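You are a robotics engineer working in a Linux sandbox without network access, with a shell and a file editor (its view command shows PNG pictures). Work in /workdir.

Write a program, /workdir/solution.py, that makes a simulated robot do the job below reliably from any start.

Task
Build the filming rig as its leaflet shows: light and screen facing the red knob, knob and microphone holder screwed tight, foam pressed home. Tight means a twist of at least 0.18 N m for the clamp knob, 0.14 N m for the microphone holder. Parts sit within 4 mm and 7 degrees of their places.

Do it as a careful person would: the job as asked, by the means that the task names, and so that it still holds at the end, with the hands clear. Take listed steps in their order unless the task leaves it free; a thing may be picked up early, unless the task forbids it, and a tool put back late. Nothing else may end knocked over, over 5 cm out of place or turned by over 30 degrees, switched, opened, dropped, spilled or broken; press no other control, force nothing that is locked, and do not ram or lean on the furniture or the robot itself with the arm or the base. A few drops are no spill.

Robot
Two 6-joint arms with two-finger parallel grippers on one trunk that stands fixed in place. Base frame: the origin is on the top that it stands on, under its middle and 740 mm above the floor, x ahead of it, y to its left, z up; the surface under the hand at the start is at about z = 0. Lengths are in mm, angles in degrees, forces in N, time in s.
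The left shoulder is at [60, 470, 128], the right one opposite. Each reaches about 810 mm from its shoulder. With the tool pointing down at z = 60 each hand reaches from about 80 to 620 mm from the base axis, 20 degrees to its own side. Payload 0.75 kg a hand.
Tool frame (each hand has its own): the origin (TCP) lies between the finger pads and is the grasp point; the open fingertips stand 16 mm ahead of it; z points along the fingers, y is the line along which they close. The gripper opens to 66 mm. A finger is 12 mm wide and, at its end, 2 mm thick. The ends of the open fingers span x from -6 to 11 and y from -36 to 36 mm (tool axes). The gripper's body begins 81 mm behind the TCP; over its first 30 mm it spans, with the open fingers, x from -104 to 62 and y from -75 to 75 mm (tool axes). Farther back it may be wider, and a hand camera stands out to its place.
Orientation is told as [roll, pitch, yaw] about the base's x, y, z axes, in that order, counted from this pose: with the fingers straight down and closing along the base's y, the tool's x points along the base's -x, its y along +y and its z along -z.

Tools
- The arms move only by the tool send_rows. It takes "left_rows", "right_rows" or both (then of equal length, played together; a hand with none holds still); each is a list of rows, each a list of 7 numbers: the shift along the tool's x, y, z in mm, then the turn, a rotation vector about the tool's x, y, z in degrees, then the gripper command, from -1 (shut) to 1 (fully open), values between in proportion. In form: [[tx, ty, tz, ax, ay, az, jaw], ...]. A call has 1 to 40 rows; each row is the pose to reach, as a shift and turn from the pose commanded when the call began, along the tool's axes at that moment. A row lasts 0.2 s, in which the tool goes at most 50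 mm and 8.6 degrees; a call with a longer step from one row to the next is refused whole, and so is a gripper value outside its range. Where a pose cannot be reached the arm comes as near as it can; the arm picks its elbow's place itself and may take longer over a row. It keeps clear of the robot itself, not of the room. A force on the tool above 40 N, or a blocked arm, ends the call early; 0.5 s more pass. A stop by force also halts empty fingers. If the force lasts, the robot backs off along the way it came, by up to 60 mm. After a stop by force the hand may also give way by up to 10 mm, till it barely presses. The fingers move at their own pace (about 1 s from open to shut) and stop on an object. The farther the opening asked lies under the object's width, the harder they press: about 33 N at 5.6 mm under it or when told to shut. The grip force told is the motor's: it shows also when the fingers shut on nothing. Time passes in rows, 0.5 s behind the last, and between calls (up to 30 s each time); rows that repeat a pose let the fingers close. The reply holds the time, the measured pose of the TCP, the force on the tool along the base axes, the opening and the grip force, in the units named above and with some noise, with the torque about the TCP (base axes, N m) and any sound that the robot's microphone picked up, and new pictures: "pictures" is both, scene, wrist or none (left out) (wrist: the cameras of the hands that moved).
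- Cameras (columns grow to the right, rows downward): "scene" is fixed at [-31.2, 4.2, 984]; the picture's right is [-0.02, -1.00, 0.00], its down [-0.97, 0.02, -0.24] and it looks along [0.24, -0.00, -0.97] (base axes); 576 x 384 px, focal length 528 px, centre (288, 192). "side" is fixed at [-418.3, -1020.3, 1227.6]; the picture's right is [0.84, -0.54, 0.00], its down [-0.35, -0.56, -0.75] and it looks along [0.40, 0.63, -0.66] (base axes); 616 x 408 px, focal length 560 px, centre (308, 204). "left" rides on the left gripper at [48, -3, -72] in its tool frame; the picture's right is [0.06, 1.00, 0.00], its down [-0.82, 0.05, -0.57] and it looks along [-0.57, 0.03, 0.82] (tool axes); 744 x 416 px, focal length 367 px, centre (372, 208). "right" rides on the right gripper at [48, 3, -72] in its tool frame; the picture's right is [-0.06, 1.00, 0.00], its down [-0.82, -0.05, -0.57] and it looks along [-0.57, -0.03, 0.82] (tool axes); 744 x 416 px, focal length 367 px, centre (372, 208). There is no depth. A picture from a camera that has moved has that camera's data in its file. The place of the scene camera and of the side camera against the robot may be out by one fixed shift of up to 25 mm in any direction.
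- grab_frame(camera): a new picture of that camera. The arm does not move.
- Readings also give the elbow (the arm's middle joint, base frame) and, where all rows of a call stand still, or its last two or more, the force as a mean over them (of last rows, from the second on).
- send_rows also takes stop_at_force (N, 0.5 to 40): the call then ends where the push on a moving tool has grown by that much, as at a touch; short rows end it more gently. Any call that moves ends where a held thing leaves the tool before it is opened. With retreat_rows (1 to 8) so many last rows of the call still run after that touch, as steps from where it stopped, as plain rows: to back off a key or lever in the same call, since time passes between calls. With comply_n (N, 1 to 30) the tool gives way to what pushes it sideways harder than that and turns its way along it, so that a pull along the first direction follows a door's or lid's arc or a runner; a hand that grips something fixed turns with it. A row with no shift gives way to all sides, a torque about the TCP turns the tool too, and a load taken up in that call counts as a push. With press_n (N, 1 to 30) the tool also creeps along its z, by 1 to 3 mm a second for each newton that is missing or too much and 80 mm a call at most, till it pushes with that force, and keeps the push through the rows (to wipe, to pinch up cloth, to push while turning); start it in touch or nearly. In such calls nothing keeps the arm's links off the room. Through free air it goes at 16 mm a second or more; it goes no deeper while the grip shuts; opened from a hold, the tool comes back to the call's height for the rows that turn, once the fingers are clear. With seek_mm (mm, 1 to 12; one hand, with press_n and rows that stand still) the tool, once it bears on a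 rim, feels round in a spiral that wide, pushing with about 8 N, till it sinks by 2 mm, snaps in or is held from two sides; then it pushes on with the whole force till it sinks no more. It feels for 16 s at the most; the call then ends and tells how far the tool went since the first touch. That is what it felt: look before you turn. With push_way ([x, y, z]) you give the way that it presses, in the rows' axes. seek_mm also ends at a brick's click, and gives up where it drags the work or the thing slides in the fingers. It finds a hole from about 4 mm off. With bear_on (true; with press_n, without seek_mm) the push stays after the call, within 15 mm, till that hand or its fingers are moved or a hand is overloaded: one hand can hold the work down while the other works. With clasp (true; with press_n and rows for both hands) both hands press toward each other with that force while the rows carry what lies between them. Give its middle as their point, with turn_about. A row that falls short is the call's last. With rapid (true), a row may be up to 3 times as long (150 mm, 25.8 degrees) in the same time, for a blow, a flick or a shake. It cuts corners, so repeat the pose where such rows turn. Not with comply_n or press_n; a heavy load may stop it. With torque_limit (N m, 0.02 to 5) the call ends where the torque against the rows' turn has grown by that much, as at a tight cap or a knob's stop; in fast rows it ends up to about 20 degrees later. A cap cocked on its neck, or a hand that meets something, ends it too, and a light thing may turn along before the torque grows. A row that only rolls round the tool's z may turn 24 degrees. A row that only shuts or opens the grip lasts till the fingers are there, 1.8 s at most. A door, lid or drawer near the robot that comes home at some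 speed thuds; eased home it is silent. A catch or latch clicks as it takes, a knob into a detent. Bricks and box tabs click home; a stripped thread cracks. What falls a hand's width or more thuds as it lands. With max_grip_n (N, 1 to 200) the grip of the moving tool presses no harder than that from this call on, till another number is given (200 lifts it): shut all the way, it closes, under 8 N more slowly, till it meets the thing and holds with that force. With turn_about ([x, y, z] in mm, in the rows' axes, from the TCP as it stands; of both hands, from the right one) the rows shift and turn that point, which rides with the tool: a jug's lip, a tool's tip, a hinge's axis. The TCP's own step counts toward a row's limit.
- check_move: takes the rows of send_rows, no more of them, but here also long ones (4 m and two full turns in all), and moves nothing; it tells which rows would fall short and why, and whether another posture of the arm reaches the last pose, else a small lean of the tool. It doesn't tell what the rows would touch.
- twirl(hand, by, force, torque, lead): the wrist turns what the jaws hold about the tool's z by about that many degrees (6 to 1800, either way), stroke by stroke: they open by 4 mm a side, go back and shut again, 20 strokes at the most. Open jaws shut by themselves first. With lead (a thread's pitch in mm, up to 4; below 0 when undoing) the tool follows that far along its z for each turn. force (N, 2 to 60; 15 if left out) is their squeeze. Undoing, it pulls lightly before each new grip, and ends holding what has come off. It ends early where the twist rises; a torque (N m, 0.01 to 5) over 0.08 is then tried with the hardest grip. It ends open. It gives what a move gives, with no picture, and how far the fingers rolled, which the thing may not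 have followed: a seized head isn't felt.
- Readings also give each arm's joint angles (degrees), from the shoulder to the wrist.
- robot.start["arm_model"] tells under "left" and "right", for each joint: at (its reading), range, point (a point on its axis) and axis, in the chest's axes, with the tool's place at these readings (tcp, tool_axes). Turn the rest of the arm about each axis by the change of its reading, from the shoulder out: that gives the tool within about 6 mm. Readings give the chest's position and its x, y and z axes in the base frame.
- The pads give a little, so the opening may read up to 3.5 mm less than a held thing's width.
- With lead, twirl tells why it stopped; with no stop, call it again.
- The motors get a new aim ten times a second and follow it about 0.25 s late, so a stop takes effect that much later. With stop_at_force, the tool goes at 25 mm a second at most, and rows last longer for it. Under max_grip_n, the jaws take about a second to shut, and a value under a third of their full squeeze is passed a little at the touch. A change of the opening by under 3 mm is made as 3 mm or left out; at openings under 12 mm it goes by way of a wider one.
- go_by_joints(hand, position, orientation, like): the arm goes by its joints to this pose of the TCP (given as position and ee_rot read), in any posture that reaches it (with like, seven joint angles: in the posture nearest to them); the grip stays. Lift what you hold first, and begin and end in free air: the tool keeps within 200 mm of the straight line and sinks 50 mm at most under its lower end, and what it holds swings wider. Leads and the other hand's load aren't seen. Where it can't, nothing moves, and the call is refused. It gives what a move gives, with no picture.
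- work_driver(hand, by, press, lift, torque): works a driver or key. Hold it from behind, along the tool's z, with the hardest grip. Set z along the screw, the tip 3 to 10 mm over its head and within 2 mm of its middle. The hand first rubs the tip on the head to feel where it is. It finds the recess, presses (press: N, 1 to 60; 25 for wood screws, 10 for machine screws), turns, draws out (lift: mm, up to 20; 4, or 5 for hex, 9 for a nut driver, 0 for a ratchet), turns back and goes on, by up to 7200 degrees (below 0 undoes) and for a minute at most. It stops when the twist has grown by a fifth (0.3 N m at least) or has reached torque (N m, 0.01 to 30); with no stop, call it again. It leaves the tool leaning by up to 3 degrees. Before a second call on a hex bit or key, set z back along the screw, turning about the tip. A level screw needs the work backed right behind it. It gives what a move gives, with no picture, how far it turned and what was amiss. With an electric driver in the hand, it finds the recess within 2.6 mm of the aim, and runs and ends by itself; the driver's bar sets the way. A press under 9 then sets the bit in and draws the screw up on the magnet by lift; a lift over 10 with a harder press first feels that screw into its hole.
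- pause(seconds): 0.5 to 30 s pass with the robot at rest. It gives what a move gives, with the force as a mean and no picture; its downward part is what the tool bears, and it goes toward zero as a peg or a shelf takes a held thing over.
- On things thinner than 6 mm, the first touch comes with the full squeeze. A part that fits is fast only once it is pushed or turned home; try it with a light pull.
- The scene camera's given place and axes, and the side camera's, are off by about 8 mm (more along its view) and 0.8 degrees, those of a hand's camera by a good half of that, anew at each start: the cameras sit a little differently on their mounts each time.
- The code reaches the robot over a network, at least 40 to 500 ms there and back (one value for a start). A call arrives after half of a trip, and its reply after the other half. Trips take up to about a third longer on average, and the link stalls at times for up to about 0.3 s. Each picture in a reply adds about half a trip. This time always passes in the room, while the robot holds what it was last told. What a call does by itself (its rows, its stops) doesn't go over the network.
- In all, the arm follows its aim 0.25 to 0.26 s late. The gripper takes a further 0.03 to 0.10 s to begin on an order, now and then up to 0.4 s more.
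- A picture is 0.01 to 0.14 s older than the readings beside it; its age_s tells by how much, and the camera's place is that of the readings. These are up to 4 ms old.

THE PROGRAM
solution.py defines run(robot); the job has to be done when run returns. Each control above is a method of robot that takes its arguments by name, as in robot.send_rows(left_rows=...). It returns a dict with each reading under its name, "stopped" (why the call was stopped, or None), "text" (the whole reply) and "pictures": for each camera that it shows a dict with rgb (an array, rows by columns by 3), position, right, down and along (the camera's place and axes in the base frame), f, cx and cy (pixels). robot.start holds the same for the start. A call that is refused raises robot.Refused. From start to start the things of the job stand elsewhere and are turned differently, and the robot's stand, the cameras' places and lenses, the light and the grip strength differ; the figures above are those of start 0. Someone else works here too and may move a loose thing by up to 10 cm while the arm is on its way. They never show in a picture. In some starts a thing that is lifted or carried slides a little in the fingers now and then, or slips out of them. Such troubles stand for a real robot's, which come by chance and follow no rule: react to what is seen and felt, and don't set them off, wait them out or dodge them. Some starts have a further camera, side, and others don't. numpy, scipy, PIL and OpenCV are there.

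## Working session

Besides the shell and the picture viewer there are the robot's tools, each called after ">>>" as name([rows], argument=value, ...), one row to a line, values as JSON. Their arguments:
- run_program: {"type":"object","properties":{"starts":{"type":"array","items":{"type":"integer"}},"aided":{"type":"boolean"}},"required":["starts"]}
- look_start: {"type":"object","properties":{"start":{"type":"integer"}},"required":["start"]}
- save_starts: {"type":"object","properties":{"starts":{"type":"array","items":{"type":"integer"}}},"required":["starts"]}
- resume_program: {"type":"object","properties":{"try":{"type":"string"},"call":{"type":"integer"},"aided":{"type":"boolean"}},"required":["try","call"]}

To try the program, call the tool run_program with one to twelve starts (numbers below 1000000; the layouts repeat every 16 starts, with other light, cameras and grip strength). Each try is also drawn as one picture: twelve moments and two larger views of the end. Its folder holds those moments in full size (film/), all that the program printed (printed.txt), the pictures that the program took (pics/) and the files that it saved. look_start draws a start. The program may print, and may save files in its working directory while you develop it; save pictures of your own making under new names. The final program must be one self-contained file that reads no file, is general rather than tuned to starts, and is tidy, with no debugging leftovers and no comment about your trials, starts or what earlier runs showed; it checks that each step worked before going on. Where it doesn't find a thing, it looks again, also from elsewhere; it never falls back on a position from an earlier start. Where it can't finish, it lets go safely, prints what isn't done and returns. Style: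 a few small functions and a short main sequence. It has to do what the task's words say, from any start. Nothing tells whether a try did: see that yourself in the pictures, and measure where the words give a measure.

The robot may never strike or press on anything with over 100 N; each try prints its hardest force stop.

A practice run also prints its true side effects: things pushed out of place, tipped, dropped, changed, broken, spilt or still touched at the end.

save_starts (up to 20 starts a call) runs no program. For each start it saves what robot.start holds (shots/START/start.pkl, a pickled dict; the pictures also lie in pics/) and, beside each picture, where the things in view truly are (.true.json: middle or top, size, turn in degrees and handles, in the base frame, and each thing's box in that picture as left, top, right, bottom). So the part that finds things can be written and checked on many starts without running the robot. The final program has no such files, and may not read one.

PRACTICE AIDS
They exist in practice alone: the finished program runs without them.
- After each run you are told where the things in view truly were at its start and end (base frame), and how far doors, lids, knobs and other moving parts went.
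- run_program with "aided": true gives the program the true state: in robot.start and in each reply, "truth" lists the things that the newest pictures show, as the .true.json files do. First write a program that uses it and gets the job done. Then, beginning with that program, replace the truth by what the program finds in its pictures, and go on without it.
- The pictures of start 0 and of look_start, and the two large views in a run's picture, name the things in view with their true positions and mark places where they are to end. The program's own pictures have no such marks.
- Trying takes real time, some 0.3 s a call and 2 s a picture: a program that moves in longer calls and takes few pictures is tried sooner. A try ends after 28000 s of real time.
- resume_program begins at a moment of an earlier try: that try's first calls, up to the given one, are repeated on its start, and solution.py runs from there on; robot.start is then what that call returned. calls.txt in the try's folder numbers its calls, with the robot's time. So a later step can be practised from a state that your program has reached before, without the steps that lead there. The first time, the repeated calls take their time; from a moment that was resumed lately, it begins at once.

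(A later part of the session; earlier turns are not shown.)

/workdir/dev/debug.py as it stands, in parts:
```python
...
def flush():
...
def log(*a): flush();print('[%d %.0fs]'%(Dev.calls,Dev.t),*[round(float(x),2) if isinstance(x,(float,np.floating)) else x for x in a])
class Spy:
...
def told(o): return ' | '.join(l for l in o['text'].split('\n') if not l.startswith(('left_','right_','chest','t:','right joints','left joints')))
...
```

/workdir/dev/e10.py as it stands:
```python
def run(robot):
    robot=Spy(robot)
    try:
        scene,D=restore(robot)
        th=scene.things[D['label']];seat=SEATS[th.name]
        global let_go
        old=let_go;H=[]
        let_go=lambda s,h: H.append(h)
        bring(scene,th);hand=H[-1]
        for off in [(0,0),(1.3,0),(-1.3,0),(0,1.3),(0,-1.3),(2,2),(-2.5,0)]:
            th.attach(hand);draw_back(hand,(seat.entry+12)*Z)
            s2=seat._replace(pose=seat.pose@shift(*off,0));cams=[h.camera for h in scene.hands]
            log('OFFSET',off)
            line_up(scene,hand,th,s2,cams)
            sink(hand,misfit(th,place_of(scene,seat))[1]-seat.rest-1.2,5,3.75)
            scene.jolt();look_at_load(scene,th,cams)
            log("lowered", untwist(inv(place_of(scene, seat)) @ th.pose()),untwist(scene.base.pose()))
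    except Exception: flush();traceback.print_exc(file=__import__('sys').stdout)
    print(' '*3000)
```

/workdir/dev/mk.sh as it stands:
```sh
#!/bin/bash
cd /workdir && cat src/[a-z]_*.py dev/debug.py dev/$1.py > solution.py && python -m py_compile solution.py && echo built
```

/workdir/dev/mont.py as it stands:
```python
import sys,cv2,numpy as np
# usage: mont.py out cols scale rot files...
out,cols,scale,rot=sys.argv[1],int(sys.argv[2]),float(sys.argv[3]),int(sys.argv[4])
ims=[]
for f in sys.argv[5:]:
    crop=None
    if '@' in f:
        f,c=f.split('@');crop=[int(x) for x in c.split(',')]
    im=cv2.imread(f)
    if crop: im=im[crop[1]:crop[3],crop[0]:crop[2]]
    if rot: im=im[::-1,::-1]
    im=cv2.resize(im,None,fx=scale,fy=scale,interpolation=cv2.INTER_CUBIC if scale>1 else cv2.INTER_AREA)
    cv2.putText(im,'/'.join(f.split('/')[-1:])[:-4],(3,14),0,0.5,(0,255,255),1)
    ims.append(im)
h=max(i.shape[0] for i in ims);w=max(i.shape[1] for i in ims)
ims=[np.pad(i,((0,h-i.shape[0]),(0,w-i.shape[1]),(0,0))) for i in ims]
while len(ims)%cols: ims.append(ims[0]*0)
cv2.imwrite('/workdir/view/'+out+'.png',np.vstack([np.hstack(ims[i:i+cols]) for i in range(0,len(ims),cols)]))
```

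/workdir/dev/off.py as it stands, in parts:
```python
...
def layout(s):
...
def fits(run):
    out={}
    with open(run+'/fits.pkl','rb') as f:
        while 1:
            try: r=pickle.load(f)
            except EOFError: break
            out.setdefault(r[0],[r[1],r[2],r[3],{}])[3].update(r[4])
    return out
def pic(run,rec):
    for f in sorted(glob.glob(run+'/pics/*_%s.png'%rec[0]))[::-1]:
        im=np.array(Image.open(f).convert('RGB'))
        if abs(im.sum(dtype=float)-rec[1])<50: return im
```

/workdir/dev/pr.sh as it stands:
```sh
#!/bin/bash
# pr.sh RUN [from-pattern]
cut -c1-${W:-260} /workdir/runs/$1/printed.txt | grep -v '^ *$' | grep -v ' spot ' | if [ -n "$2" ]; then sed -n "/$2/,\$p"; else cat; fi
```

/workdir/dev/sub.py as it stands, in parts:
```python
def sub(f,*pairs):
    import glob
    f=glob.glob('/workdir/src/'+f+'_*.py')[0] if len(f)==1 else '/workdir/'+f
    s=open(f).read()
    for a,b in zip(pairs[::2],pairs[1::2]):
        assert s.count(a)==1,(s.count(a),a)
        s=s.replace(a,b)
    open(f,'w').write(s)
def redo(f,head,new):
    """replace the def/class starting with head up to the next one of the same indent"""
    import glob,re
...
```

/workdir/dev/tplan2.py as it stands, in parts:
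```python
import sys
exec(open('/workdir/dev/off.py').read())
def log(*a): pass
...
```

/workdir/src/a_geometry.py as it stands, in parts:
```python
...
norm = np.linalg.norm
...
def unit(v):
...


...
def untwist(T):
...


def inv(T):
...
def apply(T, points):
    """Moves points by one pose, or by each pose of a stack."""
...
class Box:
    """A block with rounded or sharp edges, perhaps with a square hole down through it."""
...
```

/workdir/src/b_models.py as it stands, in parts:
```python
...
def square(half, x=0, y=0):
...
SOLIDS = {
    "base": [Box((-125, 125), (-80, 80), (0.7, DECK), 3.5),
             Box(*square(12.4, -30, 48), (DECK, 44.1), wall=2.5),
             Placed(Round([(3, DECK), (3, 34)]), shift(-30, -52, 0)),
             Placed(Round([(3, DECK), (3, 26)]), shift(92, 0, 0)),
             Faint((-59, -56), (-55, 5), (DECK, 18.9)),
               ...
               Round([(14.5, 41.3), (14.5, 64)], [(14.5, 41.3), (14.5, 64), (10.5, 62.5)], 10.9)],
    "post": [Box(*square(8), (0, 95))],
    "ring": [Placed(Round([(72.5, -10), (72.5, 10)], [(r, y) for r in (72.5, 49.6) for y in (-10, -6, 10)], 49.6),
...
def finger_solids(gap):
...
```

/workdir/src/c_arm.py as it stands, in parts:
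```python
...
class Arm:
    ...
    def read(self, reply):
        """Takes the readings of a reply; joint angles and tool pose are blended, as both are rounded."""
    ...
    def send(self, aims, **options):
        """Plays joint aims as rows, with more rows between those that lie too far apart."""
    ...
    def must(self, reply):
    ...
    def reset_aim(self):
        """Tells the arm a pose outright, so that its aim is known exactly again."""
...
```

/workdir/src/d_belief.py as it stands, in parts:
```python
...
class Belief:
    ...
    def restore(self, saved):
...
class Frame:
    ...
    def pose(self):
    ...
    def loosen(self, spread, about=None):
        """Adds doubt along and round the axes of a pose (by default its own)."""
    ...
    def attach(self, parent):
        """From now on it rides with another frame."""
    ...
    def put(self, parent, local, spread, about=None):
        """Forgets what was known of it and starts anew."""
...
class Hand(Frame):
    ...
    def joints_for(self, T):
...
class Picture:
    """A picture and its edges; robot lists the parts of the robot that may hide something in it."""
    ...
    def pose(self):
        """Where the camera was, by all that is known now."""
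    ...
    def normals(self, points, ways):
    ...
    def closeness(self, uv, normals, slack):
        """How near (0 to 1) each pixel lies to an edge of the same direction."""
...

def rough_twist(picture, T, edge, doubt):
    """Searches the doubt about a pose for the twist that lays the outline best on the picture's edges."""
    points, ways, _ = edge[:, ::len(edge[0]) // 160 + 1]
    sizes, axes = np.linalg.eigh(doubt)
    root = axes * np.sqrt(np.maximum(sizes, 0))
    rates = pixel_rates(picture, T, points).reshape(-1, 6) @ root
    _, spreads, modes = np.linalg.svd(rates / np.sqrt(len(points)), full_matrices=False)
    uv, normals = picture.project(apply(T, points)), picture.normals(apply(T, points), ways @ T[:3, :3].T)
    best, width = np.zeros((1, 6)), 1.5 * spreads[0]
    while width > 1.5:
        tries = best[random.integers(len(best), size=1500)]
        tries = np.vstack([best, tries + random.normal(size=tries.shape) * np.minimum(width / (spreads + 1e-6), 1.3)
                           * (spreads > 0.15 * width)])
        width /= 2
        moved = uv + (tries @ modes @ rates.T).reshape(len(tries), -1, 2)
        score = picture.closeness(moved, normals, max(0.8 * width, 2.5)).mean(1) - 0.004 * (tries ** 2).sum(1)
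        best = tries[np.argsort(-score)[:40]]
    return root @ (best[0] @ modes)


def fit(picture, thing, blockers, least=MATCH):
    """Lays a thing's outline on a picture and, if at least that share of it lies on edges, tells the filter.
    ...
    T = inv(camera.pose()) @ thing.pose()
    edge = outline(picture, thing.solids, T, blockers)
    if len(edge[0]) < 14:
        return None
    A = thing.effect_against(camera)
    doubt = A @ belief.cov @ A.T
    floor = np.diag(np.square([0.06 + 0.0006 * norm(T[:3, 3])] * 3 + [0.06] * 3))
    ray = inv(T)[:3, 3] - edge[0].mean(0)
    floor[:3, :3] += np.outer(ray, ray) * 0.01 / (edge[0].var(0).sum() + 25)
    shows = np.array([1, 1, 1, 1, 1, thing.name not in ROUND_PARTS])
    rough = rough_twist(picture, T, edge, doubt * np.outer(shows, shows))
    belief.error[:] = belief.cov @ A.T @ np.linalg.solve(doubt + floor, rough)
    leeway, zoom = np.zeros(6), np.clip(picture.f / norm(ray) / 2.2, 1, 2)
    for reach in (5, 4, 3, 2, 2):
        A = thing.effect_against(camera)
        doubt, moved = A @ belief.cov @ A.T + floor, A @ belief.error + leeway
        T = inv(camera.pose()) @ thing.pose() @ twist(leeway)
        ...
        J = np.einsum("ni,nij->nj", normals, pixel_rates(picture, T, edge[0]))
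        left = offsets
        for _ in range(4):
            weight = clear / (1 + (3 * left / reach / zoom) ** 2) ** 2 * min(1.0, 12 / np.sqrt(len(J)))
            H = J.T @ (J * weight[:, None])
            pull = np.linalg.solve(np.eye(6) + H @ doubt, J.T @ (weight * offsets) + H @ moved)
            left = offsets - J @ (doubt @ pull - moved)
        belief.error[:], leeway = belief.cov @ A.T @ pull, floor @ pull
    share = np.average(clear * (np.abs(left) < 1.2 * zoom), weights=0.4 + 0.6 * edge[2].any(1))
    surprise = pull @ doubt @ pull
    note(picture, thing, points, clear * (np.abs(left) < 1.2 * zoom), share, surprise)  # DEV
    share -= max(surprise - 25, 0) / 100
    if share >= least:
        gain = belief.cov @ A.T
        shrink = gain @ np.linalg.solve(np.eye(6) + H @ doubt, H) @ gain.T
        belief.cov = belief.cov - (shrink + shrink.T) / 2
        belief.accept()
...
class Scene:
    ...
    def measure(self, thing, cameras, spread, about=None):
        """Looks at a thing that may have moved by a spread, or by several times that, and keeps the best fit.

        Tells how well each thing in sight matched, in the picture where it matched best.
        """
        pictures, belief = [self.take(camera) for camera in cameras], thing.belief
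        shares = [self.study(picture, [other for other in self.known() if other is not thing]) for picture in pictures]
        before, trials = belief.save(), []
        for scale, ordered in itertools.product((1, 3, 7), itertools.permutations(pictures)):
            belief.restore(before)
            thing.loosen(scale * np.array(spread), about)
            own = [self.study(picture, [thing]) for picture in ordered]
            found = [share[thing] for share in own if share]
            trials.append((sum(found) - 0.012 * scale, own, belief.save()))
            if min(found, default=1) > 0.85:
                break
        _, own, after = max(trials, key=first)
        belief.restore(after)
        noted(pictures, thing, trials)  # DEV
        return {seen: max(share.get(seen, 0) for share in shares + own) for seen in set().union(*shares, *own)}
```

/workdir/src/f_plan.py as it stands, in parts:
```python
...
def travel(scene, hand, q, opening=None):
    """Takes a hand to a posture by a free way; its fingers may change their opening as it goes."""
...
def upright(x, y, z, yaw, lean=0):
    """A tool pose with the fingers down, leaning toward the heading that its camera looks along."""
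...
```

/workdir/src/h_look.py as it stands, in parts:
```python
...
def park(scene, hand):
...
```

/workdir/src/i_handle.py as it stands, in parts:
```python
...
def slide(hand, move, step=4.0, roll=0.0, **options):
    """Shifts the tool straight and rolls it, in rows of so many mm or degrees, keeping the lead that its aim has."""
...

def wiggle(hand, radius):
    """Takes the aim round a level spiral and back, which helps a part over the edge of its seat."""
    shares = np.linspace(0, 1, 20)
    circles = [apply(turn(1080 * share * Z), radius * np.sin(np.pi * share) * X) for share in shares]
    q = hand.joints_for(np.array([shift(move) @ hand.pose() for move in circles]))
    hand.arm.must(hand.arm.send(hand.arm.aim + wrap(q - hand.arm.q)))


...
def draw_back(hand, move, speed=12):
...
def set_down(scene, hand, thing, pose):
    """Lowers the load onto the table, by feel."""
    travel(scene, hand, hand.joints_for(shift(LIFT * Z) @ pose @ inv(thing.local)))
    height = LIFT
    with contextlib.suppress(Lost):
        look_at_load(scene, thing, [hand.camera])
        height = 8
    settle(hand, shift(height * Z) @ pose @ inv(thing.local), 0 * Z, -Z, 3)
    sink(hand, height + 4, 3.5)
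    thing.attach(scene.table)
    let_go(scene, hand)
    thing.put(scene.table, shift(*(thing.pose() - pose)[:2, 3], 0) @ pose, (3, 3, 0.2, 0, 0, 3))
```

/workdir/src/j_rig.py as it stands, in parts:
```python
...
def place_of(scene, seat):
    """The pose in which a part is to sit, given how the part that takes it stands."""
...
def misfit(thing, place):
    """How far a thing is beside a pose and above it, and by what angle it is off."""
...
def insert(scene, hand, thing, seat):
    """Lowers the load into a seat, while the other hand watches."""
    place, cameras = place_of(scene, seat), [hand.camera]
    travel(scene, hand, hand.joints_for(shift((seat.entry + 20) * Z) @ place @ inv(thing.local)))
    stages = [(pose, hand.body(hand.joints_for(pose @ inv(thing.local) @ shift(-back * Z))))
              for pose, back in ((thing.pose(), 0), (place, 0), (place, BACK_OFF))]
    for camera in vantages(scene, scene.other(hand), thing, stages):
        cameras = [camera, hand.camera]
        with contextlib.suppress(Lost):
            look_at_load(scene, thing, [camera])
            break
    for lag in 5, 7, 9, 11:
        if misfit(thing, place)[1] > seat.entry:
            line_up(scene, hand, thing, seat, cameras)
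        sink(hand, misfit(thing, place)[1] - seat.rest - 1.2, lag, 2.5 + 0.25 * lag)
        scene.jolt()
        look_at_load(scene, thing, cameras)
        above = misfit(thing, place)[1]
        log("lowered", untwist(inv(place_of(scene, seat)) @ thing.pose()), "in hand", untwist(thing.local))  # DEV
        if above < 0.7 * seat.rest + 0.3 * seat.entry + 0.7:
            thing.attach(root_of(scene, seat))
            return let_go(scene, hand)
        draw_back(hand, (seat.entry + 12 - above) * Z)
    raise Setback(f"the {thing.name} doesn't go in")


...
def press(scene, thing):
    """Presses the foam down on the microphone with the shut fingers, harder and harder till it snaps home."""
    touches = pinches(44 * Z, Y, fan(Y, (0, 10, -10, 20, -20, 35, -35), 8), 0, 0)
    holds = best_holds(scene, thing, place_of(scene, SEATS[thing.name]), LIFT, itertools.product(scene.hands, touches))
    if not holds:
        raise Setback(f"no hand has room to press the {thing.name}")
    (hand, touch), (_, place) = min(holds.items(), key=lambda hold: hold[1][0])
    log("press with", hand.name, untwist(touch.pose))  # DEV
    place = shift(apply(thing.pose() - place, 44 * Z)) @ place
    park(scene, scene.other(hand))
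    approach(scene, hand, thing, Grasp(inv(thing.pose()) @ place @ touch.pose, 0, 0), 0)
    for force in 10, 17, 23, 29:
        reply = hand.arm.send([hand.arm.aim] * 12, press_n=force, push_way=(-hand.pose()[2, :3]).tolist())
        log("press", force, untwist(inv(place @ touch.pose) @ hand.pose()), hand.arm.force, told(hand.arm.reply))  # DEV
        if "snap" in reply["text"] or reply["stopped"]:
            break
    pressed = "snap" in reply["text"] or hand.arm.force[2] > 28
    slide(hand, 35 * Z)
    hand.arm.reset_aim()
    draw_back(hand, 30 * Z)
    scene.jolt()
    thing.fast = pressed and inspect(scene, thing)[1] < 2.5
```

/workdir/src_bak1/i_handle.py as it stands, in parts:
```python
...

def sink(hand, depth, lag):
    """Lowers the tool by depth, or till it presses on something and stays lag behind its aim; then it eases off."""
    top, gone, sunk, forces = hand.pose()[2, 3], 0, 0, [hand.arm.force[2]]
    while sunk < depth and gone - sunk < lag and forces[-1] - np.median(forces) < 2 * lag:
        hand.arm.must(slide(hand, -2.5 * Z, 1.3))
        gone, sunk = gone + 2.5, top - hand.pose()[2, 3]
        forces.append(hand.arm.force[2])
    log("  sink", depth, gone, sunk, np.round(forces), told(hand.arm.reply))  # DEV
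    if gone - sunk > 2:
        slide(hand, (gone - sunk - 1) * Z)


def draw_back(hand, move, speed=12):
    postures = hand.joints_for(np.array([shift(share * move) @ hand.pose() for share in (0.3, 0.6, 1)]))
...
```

```bash
cd /workdir && W=150 dev/pr.sh 028_start4 | grep -B3 "^\[36[148] \|^\[321 "; cat > dev/e11.py <<'EOF'
def run(robot):
    robot=Spy(robot)
    try:
        scene,D=restore(robot)
        hand=scene.hands[0];A=hand.arm
        park(scene,scene.hands[1])
        def st(l): log(l,hand.pose()[:3,3],A.aim-A.q,A.force,told(A.reply))
        for k in range(5):
            travel(scene,hand,hand.joints_for(upright(350,20,200,-60,10)));A.reset_aim();st('reset')
            slide(hand,-20*Z,1.3);st('down')
            if k==0: A.send([A.aim]*20);st('still')
            if k==1: wiggle(hand,3.75);st('wig');wiggle(hand,3.75);st('wig')
            if k==2: wiggle(hand,1);st('wig1')
            if k==3:
                for d in (3*X,-3*X,3*Y,-3*Y): slide(hand,d,1.3);st(d)
            if k==4:
                a=np.linspace(0,1,20);A.send(A.aim+0.7*np.sin(np.pi*a)[:,None]*np.c_[0*a,0*a,0*a,np.cos(19*a),np.sin(19*a),0*a]);st('wrist')
            slide(hand,-5*Z,1.3);st('down5')
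    except Exception: flush();traceback.print_exc(file=__import__('sys').stdout)
    print(' '*3000)
EOF
dev/mk.sh e11; python dev/mont.py a 4 0.55 0 runs/028_start4/v0{83,84,93,94,95,96,97,98}.jpg@420,30,1080,700
```

```text
  pic 83 right base 0.94/214 crad 0.96/177 knob 0.96/62 hold 0.88/125 boar 0.91/186 ring 0.94/192 phon 0.94/28 micr 1.00/20 post 0.75/130
  pic 84 left base 0.99/255 crad 1.00/27 knob 0.99/78 boar 0.91/97 post 0.98/68
  trials 0.97/0.71 0.98/0.74 0.96/0.69 0.98/0.73 0.98/0.69 0.94/0.36
[321 797s] hover [-2.19 -1.88 57.92 -0.19  0.76  0.82] in hand [-20.38  -0.34  87.28 119.43 120.04  15.7 ]
--
  pic 93 right base 0.98/187 crad 0.92/149 knob 0.96/51 hold 0.88/125 boar 0.91/108 ring 0.99/58 micr 1.00/20 post 0.86/61
  pic 94 left base 0.97/296 crad 0.85/164 knob 0.99/105 boar 0.88/24 post 0.97/72
  trials 0.99/0.83 0.98/0.87
[361 852s] lowered [-0.23  0.46 -3.09  0.69 -0.11  0.52] in hand [-19.66   0.3   86.67 119.3  119.85  14.58]
--
  pic 95 left base 0.97/270 crad 0.97/87 knob 0.99/86 boar 0.97/75 post 1.00/70
  pic 96 right base 0.96/195 crad 0.93/149 knob 0.97/61 hold 0.87/125 boar 0.87/173 ring 0.96/152 micr 1.00/20 post 0.82/125
  trials 1.00/0.82 0.99/0.74 1.00/0.80 0.99/0.76 0.95/0.86
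[364 856s] hover [-0.14 -1.53 32.33  1.11 -0.06  1.48] in hand [-21.1    0.17  90.37 119.4  120.12  14.66]
--
  pic 97 left base 0.98/260 crad 0.98/103 knob 0.96/86 boar 0.95/83 post 1.00/70
  pic 98 right base 0.95/192 crad 0.95/150 knob 0.96/60 hold 0.86/126 boar 0.89/177 ring 0.96/147 micr 1.00/20 post 0.75/127
  trials 1.00/0.76 0.91/0.74 1.00/0.77 0.91/0.75 1.00/0.77 0.94/0.86
[368 862s] hover [ 0.08  0.13 34.58  0.07  0.06  0.42] in hand [-21.09   0.18  90.45 119.46 120.12  14.72]
built
```

View /workdir/view/a.png

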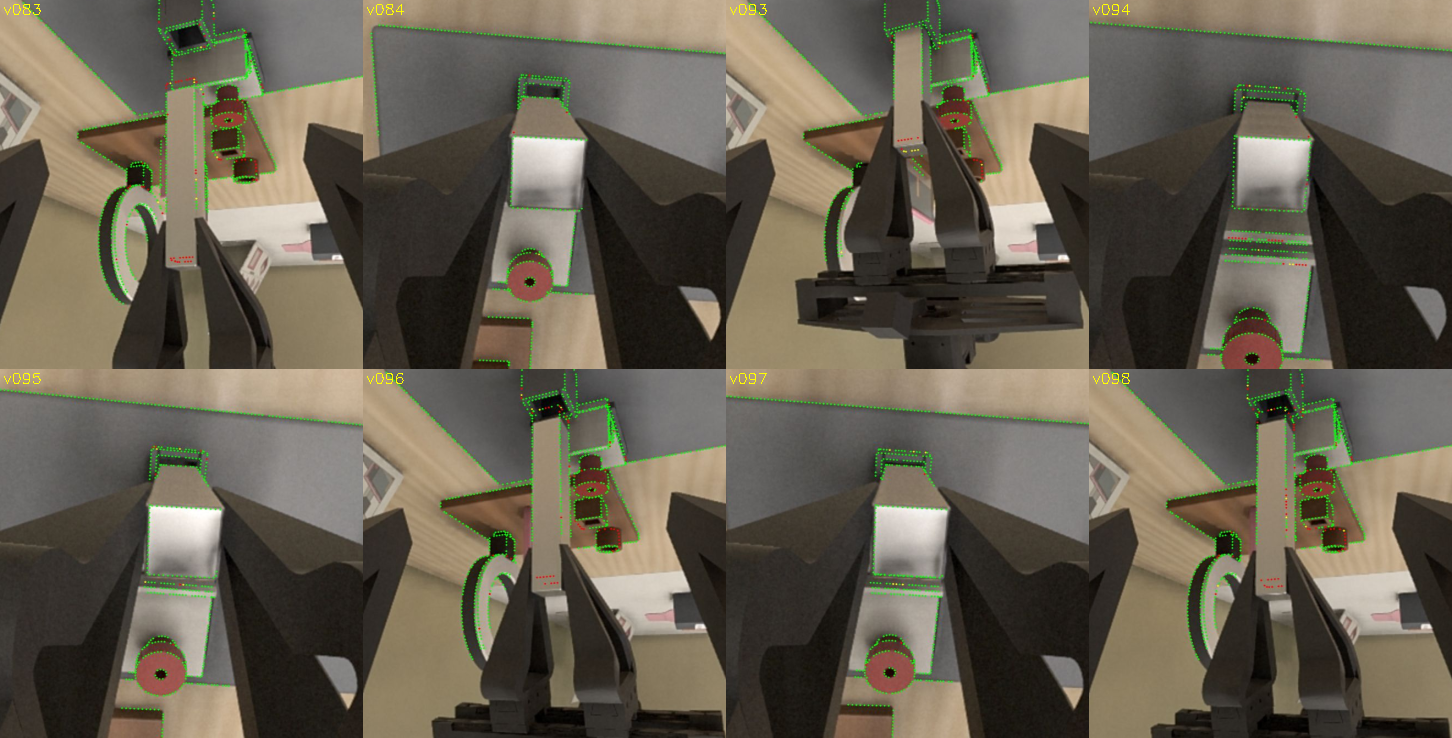

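>>> resume_program(try="025_start4", call=305)

```text
start 4: the program ran to its end; ended at 831 s after 29 calls; force stops 0; side effects: none; picture: runs/029_start4/film.png
truly, at the start (base frame, mm): filming rig base middle [328.0, 12.0, 22.0], turned -179.0 degrees; square post middle [380.0, 169.0, 60.0], turned -88.0 degrees; ring light middle [509.0, 223.0, 104.0], turned -88.0 degrees; phone cradle middle [239.0, -199.0, 17.0], turned -128.0 degrees; phone middle [444.0, 221.0, 47.0], turned -88.0 degrees; microphone middle [223.0, 194.0, 45.0], turned 148.0 degrees; clamp knob middle [319.0, -350.0, 13.0], turned 63.0 degrees; microphone holder middle [380.0, -164.0, 14.0], turned 93.0 degrees; foam cover middle [426.0, -287.0, 21.0], turned 131.0 degrees; parts board middle [444.0, 221.0, 20.0], turned -88.0 degrees; leaflet middle [612.0, -156.0, 133.0], turned -96.0 degrees
truly, at the end (base frame, mm): filming rig base middle [327.0, 12.0, 22.0], turned -180.0 degrees; square post middle [380.0, 169.0, 60.0], turned -88.0 degrees; ring light middle [509.0, 223.0, 104.0], turned -88.0 degrees; phone cradle middle [357.0, 42.0, 33.0], turned -180.0 degrees; phone middle [444.0, 221.0, 47.0], turned -88.0 degrees; microphone middle [223.0, 194.0, 45.0], turned 148.0 degrees; clamp knob middle [357.0, 64.0, 35.0], turned -63.0 degrees; microphone holder middle [235.0, 12.0, 48.0], turned -59.0 degrees; foam cover middle [426.0, -287.0, 21.0], turned 131.0 degrees; parts board middle [444.0, 221.0, 20.0], turned -88.0 degrees; leaflet middle [612.0, -156.0, 133.0], turned -96.0 degrees
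```

```bash
cd /workdir; W=150 dev/pr.sh 029_start4
```

```text
[305 756s] RESTORED /workdir/runs/025_start4/ck_305.pkl post
[307 763s] reset [348.95  22.9  209.71] [ 0.01 -0.16 -0.34  0.    0.21 -0.07] [-3.6  5.4 -0.4] 
[308 767s] down [348.87  22.88 185.78] [ 0.02 -0.67 -0.17 -0.   -0.1  -0.03] [ 3.4 -4.7  4.6] 
[309 771s] still [348.87  22.88 185.78] [ 0.02 -0.67 -0.17 -0.   -0.1  -0.03] [ 2.6 -4.2  3. ] 
[310 773s] down5 [349.16  22.79 180.27] [ 0.   -0.76 -0.12 -0.01 -0.11 -0.02] [ 2.8 -5.2  3.9] 
[312 775s] reset [350.15  21.17 197.53] [ 0.01 -0.29  0.02  0.01 -0.18 -0.1 ] [-1.2 -1.8  3.1] 
[313 779s] down [350.19  21.15 174.67] [ 0.01 -0.64  0.09 -0.   -0.32 -0.04] [ 2.1 -3.3  5.3] 
[314 784s] wig [349.72  22.34 167.79] [-0.02 -0.94 -0.65  0.   -0.05  0.05] [-4.3  8.2 -3.8] 
[315 789s] wig [349.8   22.08 166.56] [-0.01 -1.14 -0.53 -0.   -0.13  0.06] [-6.4  8.7 -4.5] 
[316 790s] down5 [350.69  20.91 166.19] [-0.02 -1.13  0.29 -0.01 -0.5   0.07] [ 4.2 -6.   3.9] 
[318 793s] reset [350.67  20.42 195.76] [ 0.02 -0.25 -0.02 -0.    0.02  0.01] [-0.6  1.   1.7] 
[319 797s] down [350.34  20.74 171.66] [ 0.03 -0.64 -0.08 -0.01 -0.14  0.03] [ 2.7 -5.   4.1] 
[320 802s] wig1 [350.42  20.95 170.57] [ 0.02 -0.65 -0.27 -0.01 -0.01  0.03] [-1.2  2.8  0.2] 
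[321 804s] down5 [350.62  20.3  167.89] [ 0.03 -0.67  0.19  0.   -0.26  0.05] [ 1.6 -3.7  5.3] 
[323 806s] reset [350.37  20.53 197.59] [ 0.01 -0.16  0.07 -0.01 -0.22 -0.  ] [ 1.3 -1.1  3.6] 
[324 810s] down [350.27  20.72 171.37] [ 0.01 -0.63 -0.26 -0.01 -0.1   0.03] [ 2.9 -4.9  4. ] 
[325 812s] [3. 0. 0.] [351.27  21.03 171.4 ] [ 0.18 -0.25 -0.9  -0.06  0.19  0.31] [-7.   7.9 -4.1] 
[326 813s] [-3. -0. -0.] [351.23  21.08 171.38] [-0.1  -0.65 -0.24 -0.02 -0.06  0.02] [-0.6  0.   1.9] 
[327 814s] [0. 3. 0.] [350.35  22.54 166.81] [ 0.08 -1.29  0.01 -0.05 -0.2   0.21] [ 3.7 -7.3  3.9] 
[328 816s] [-0. -3. -0.] [350.85  21.65 168.78] [-0.1  -0.67 -0.68 -0.03  0.15  0.03] [-6.3 11.2 -4.1] 
[329 818s] down5 [351.4   20.99 167.41] [-0.11 -0.68 -0.   -0.02 -0.26  0.04] [ 3.  -2.9  4.2] 
[331 820s] reset [350.54  20.66 196.15] [ 0.02 -0.22  0.12 -0.08 -0.17  0.  ] [ 1.1 -0.7  3.2] 
[332 824s] down [350.54  20.82 171.28] [ 0.01 -0.58 -0.16 -0.08 -0.04  0.03] [ 3.1 -3.1  3.2] 
[333 829s] wrist [349.76  21.12 169.5 ] [ 0.03 -0.63 -0.39  0.01 -0.03  0.03] [-5.5  8.6 -2.8] 
[334 831s] down5 [350.26  20.6  167.72] [ 0.01 -0.64  0.23  0.02 -0.42  0.04] [ 1.  -3.1  4.2] 
```

```bash
cd /workdir && cat > /tmp/t.py <<'EOF'
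exec(open('/workdir/dev/off.py').read())
cases=[]
for run,ns in (('028_start4',(86,88,90,92)),('025_start4',(84,86,92)),('025_start1',()),('025_start2',()),('025_start3',())):
    run='/workdir/runs/'+run;F=fits(run)
    if not ns: ns=[n for n in F if 'post' in F[n][3] and norm(F[n][3]['post'][4][:3,3])<190 and F[n][0]=='left' and norm(apply(F[n][3]['post'][4],95*Z))<100][1:3]
    for n in ns: cases.append((pic(run,F[n]),F[n][2],F[n][3]['post'][4],15));print(run[-6:],n,F[n][0],apply(F[n][3]['post'][4],95*Z))
sc=layout(1);h=sc.hands[0];th=sc.things['post'];B=th.belief;B.cov[:]=0
for w,r in ((8,0),(7.8,0),(7.6,0),(8,0.5),(8,1),(7.8,0.5)):
    SOLIDS['post']=[Box(*square(w),(0,95),r)];out=[]
    for im,f,T,gap in cases:
        h.arm.gap=gap;p=Picture(dict(rgb=im,f=f,cx=372,cy=208),h.camera,h.arm.q)
        L=h.camera.local@T;th.put(h,L,np.zeros(6))
        for k in range(3):
            th.loosen((3,.3,3,.4,4,.4),h.pose())
            sh=fit(p,th,[(finger_solids(gap),inv(h.camera.local),1.0,110)])
        out.append((sh,*(inv(L)@th.local)[:3,3]))
    print(w,r,np.array(out)[:,0],np.array(out)[:,3].round(1))
EOF
python /tmp/t.py; python dev/mont.py a 3 2 0 runs/028_start4/v0{86,97}.jpg@630,180,870,440 runs/025_start4/v086.jpg@630,180,870,440
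```

```text
start4 86 left [ 1.26 -7.33 83.82]
start4 88 left [ 1.21 -7.23 83.53]
start4 90 left [ 1.15 -7.28 83.66]
start4 92 left [ 1.1  -7.27 83.61]
start4 84 left [ 0.99 -7.78 83.38]
start4 86 left [ 1.04 -7.74 83.26]
start4 92 left [ 1.15 -7.84 83.58]
start1 86 left [-2.63  0.6  81.09]
start1 88 left [-2.65  0.63 80.7 ]
start2 84 left [ 0.87 -1.73 79.63]
start2 86 left [ 0.77 -1.8  79.01]
start3 102 left [-1.16 -0.29 81.55]
start3 104 left [-1.28 -0.29 81.96]
8 0 [0.97 0.96 0.97 0.97 0.92 0.96 0.96 0.93 0.92 0.98 0.99 0.98 0.97] [-6.3 -4.6 -3.4 -3.6 -0.9 -3.8 -5.3 -0.3 -0.7 -1.  -1.1 -0.8 -0.7]
7.8 0 [0.94 0.96 0.97 0.96 0.95 0.95 0.98 0.95 0.93 0.99 1.   0.96 0.94] [-1.1 -2.6 -1.2 -4.8 -1.7 -1.7 -1.2  0.3  0.6  0.6  0.6 -0.  -0. ]
7.6 0 [0.93 0.93 0.97 0.95 0.95 0.95 0.95 0.96 0.94 0.99 1.   0.97 0.94] [ 1.  -0.4 -0.2  0.5 -1.5  0.4  0.7  1.7  2.   2.3  2.2  0.9  1. ]
8 0.5 [0.94 0.95 0.97 0.97 0.94 0.95 0.98 0.92 0.93 0.99 1.   0.96 0.94] [-3.9 -4.3 -4.2 -2.5 -3.6 -3.7 -3.4  0.3  0.2 -0.2 -0.4 -0.6 -0.5]
8 1 [0.95 0.95 0.97 0.95 0.95 0.99 0.95 0.92 0.92 0.99 0.99 0.96 0.96] [-2.7 -3.  -1.  -2.9 -0.3  2.2 -2.1  1.   0.8  0.7  0.3 -0.2 -0. ]
7.8 0.5 [0.94 0.94 0.94 0.95 0.99 0.92 0.94 0.93 0.93 0.99 0.99 0.96 0.96] [-1.7 -2.1  0.5 -2.1  0.2 -1.5 -1.3  1.8  1.5  1.8  1.6  0.3  0.5]
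```

View /workdir/view/a.png

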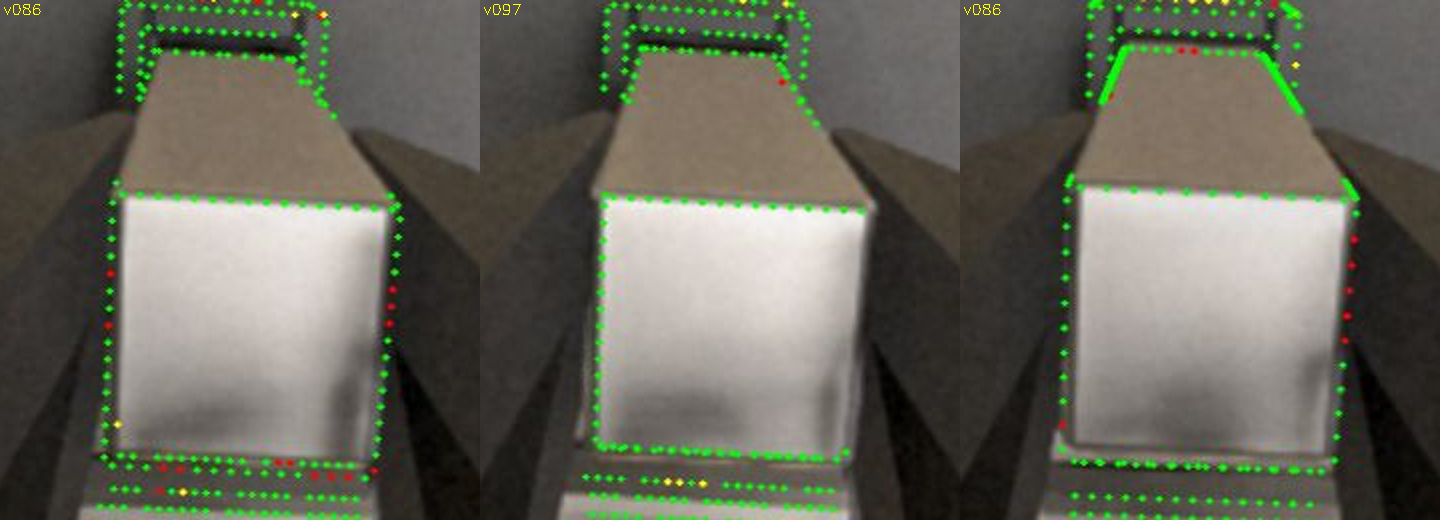

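```bash
cd /workdir && cat > /tmp/ed.py <<'EOF'
import sys; sys.path.insert(0,'/workdir/dev')
from sub import *
sub('b','"post": [Box(*square(8), (0, 95))]','"post": [Box(*square(7.8), (0, 95))]')
sub('d','''def rough_twist(''','''def rarity(normals):
    """Weights that let the few edges across a long thing count against the many along it."""
    return ((normals @ (normals.T @ normals) * normals).sum(1) + 4) ** -0.5


def rough_twist(''','''        score = picture.closeness(moved, normals, max(0.8 * width, 2.5)).mean(1) - 0.004 * (tries ** 2).sum(1)
        best = tries[np.argsort(-score)[:40]]''','''        score = np.average(picture.closeness(moved, normals, max(0.8 * width, 2.5)), 1, rarity(normals))
        best = tries[np.argsort(0.004 * (tries ** 2).sum(1) - score)[:40]]''',
'np.outer(ray, ray) * 0.01 / (edge[0].var(0).sum() + 25)','np.outer(ray, ray) * 0.04 / (np.cross(edge[0], unit(ray)).var(0).sum() + 25)',
'weights=0.4 + 0.6 * edge[2].any(1))','weights=(0.4 + 0.6 * edge[2].any(1)) * rarity(normals))',
'itertools.product((1, 3, 7), ','itertools.product((0.4, 1, 3, 7), ','if min(found, default=1) > 0.85:','if min(found, default=1) > 0.93:')
sub('dev/e10.py','''        for off in [(0,0),(1.3,0),(-1.3,0),(0,1.3),(0,-1.3),(2,2),(-2.5,0)]:
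            th.attach(hand);draw_back(hand,(seat.entry+12)*Z)''','''        A=hand.arm;th.attach(hand)
        def st(l): log('   ',l,untwist(inv(place_of(scene, seat)) @ th.pose())[:3],A.aim-A.q,A.force,told(A.reply))
        for k,off in itertools.product(range(5),[(1.2,1.2),(-1.8,0)]):
            draw_back(hand,(seat.entry+12-misfit(th,place_of(scene,seat))[1])*Z);A.reset_aim()''','''-seat.rest-1.2,5,3.75)
''','''-seat.rest-1.2,5,1)
            if misfit(th,place_of(scene,seat))[1]>5:
                st('stall');down=(-hand.pose()[2,:3]).tolist()
                if k==0: W(hand,2);st('wig2')
                if k==1: a=np.linspace(0,1,20);A.send(A.aim+0.7*np.sin(np.pi*a)[:,None]*np.c_[0*a,0*a,0*a,np.cos(19*a),np.sin(19*a),0*a]);st('wrist')
                if k==2: A.send([A.aim]*10,press_n=6,seek_mm=3,push_way=down);st('seek')
                if k==3: A.send([A.aim]*15,press_n=6,comply_n=1,push_way=down);st('comply')
                if k==4:
                    for j in range(4): slide(hand,-3*Z,1.3);st('push')
''','''        global let_go
''','''        global let_go,wiggle,sink
        W=wiggle
        def sink(hand,depth,lag,play):
            top,gone,sunk=hand.pose()[2,3],0,0
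            while sunk<depth and gone-sunk<7: slide(hand,-2.5*Z,1.3);gone+=2.5;sunk=top-hand.pose()[2,3]
''')
EOF
python /tmp/ed.py; dev/mk.sh e10
```

```text
built
```

>>> resume_program(try="025_start4", call=305)

```text
start 4: the program ran to its end; ended at 1128 s after 260 calls; force stops 0; side effects: rig post is still touched; picture: runs/030_start4/film.png
truly, at the start (base frame, mm): filming rig base middle [328.0, 12.0, 22.0], turned -179.0 degrees; square post middle [380.0, 169.0, 60.0], turned -88.0 degrees; ring light middle [509.0, 223.0, 104.0], turned -88.0 degrees; phone cradle middle [239.0, -199.0, 17.0], turned -128.0 degrees; phone middle [444.0, 221.0, 47.0], turned -88.0 degrees; microphone middle [223.0, 194.0, 45.0], turned 148.0 degrees; clamp knob middle [319.0, -350.0, 13.0], turned 63.0 degrees; microphone holder middle [380.0, -164.0, 14.0], turned 93.0 degrees; foam cover middle [426.0, -287.0, 21.0], turned 131.0 degrees; parts board middle [444.0, 221.0, 20.0], turned -88.0 degrees; leaflet middle [612.0, -156.0, 133.0], turned -96.0 degrees
truly, at the end (base frame, mm): filming rig base middle [328.0, 12.0, 22.0], turned -180.0 degrees; square post middle [359.0, -36.0, 64.0], turned -180.0 degrees; ring light middle [509.0, 222.0, 104.0], turned -88.0 degrees; phone cradle middle [357.0, 42.0, 33.0], turned -180.0 degrees; phone middle [444.0, 220.0, 47.0], turned -88.0 degrees; microphone middle [223.0, 194.0, 45.0], turned 148.0 degrees; clamp knob middle [357.0, 64.0, 35.0], turned -63.0 degrees; microphone holder middle [236.0, 12.0, 48.0], turned -59.0 degrees; foam cover middle [426.0, -287.0, 21.0], turned 131.0 degrees; leaflet middle [612.0, -156.0, 133.0], turned -96.0 degrees; parts board middle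 [444.0, 220.0, 20.0], turned -88.0 degrees
```

```bash
cd /workdir; W=350 dev/pr.sh 030_start4 | grep -v "pic \|trials\|settle\|hover"
```

```text
[305 756s] RESTORED /workdir/runs/025_start4/ck_305.pkl post
[305 756s] plan post 24 39 [1.5] 1.53
[305 756s] leg left [   3.8    0.    86.6   -0.  -165.    -0. ] [360.7  -41.93  15.3 ]
[312 776s] at grasp [-0.01 -0.05  1.02 -0.45 -0.17  0.04] [ 0.6 -0.7  3.6]
[313 777s] gripped post 15.0 16 20.5
[315 780s] lifted [ 0.02  0.03 -1.6   0.37  0.21 -0.45] 15.0
[317 793s] vantage right 61 2.72 [ 434.55 -126.45  163.49]
[342 825s] lowered [-0.67  0.82  0.3   0.61  0.43  0.13] in hand [-17.77  -0.53  83.04 120.54 119.49  15.57]
[344 829s] OFFSET (1.2, 1.2)
[359 852s]     stall [ 0.79  0.79 25.88] [ 0.07 -2.24  0.05 -0.18 -0.46  0.11] [ 10.2 -14.4   5.2] 
[360 856s]     wig2 [ 0.38  0.27 24.45] [-0.03 -2.11 -0.47 -0.07 -0.04 -0.18] [ 0.4 -1.  -3.2] 
[362 856s] lowered [ 0.21 -0.07 24.52  0.18  0.42 -0.3 ] [330.38   5.8   -0.7    0.     0.   179.71]
[364 860s] OFFSET (-1.8, 0)
[380 884s]     stall [-0.94  1.64 26.1 ] [ 0.12 -2.44  0.55  0.19 -0.81  0.46] [  8.8 -15.3   5.8] 
[381 888s]     wig2 [-0.89  1.35 25.94] [ 0.08 -1.89 -0.53  0.29  0.    0.06] [ 1.5 -3.2 -0.5] 
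[383 888s] lowered [-0.62  1.28 26.12  1.07 -0.15 -0.06] [330.48   5.67  -0.7    0.     0.   179.7 ]
[385 893s] OFFSET (1.2, 1.2)
[405 919s]     stall [-0.39  0.97  6.24] [ 0.04 -2.48  0.39 -0.22 -0.71  0.29] [  7.9 -12.    2.1] 
[406 924s]     wrist [0.26 0.86 1.54] [ 0.05 -2.47 -0.54 -0.11  0.17  0.18] [  9.7 -14.9   1.2] 
[408 924s] lowered [ 0.15  0.7   1.64  0.49  0.07 -0.02] [330.33   5.6   -0.7    0.     0.   179.69]
[410 928s] OFFSET (-1.8, 0)
[421 941s]     stall [-1.19  0.97 26.33] [ 0.17 -2.56  0.42  0.02 -0.72  0.51] [  7.1 -13.1   3.9] 
[422 946s]     wrist [-2.01  1.85 26.84] [ 0.17 -2.21 -0.19  0.02 -0.    0.09] [  9.2 -13.6   2.8] 
[424 946s] lowered [-1.84  1.48 26.8   0.44  0.41 -0.06] [330.35   5.54  -0.7    0.     0.   179.72]
[426 951s] OFFSET (1.2, 1.2)
[448 976s] lowered [-0.3   0.76  4.67  0.43  0.48  0.17] [330.44   5.29  -0.7    0.     0.   179.65]
[450 980s] OFFSET (-1.8, 0)
[462 994s]     stall [-0.77  1.11 26.46] [ 0.2  -2.23  0.16  0.06 -0.55  0.25] [  8.2 -14.7   5.1] 
[463 1001s] STOP send_rows stopped in row 10 (left hand): it sank and bears again, or is held from two sides; the commanded pose is now t
[463 1001s]     seek [-2.    5.28  0.02] [0. 0. 0. 0. 0. 0.] [-4.   6.3 -0.3] the left tool went since the first touch: [-0.3, -0.7, -26.4] | stopped in row 10 (left hand): it sank and bears again, or is held from two sides; the commanded pose is now the measured one
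[465 1001s] lowered [-1.76  1.53  0.03 -0.35  0.86 -0.05] [330.43   5.37  -0.7    0.     0.   179.68]
[467 1006s] OFFSET (1.2, 1.2)
[490 1036s] lowered [-0.86  0.97  0.41 -0.11  0.73  0.  ] [330.31   5.4   -0.7    0.     0.   179.65]
[492 1041s] OFFSET (-1.8, 0)
[513 1064s] lowered [ 0.23 -0.57  0.25 -1.06 -0.77  0.35] [330.45   5.19  -0.7    0.     0.   179.67]
[515 1070s] OFFSET (1.2, 1.2)
[539 1096s] lowered [-1.42  1.67  0.08  0.41  0.38  0.33] [330.43   5.25  -0.7    0.     0.   179.64]
[541 1101s] OFFSET (-1.8, 0)
[565 1127s] lowered [-0.69  1.07  0.4   0.2  -0.3   0.14] [330.48   5.13  -0.7    0.     0.   179.66]
```

```bash
cd /workdir && cat > /tmp/ed.py <<'EOF'
import sys; sys.path.insert(0,'/workdir/dev')
from sub import *
redo('i','def wiggle(','''
def push_down(hand, force, **options):
    return hand.arm.send([hand.arm.aim] * 12, press_n=force, push_way=(-hand.pose()[2, :3]).tolist(), **options)
''')
redo('i','def sink(','''
def sink(hand, depth, lag):
    """Lowers the tool by depth, or till it bears on something and stays lag behind its aim; tells what is missing."""
    top, gone, sunk, forces = hand.pose()[2, 3], 0, 0, [hand.arm.force[2]]
    while sunk < depth and gone - sunk < lag and forces[-1] - np.median(forces) < lag + 3:
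        hand.arm.must(slide(hand, -2.5 * Z, 1.3))
        gone, sunk = gone + 2.5, top - hand.pose()[2, 3]
        forces.append(hand.arm.force[2])
    log("  sink", depth, gone, sunk, np.round(forces), told(hand.arm.reply))  # DEV
    if gone - sunk > 2:
        slide(hand, (gone - sunk - 1) * Z)
    return depth - sunk
''')
sub('i','sink(hand, height + 4, 3.5)','sink(hand, height + 3, 6)')
sub('j','''    for lag in 5, 7, 9, 11:''','''    for lag, seek in (6.5, False), (9, True), (12, False), (9, True):''',
'''        sink(hand, misfit(thing, place)[1] - seat.rest - 1.2, lag, 2.5 + 0.25 * lag)
''','''        if sink(hand, misfit(thing, place)[1] - seat.rest - 1.2, lag) > 0.4 * (seat.entry - seat.rest) and seek:
            push_down(hand, 5, seek_mm=3)
''','''        draw_back(hand, (seat.entry + 12 - above) * Z)
''','''        if seek or above > seat.entry - 7:
            draw_back(hand, (seat.entry + 12 - above) * Z)
            hand.arm.reset_aim()
''','hand.arm.send([hand.arm.aim] * 12, press_n=force, push_way=(-hand.pose()[2, :3]).tolist())','push_down(hand, force)')
EOF
python /tmp/ed.py; dev/mk.sh r1
```

```text
built
```

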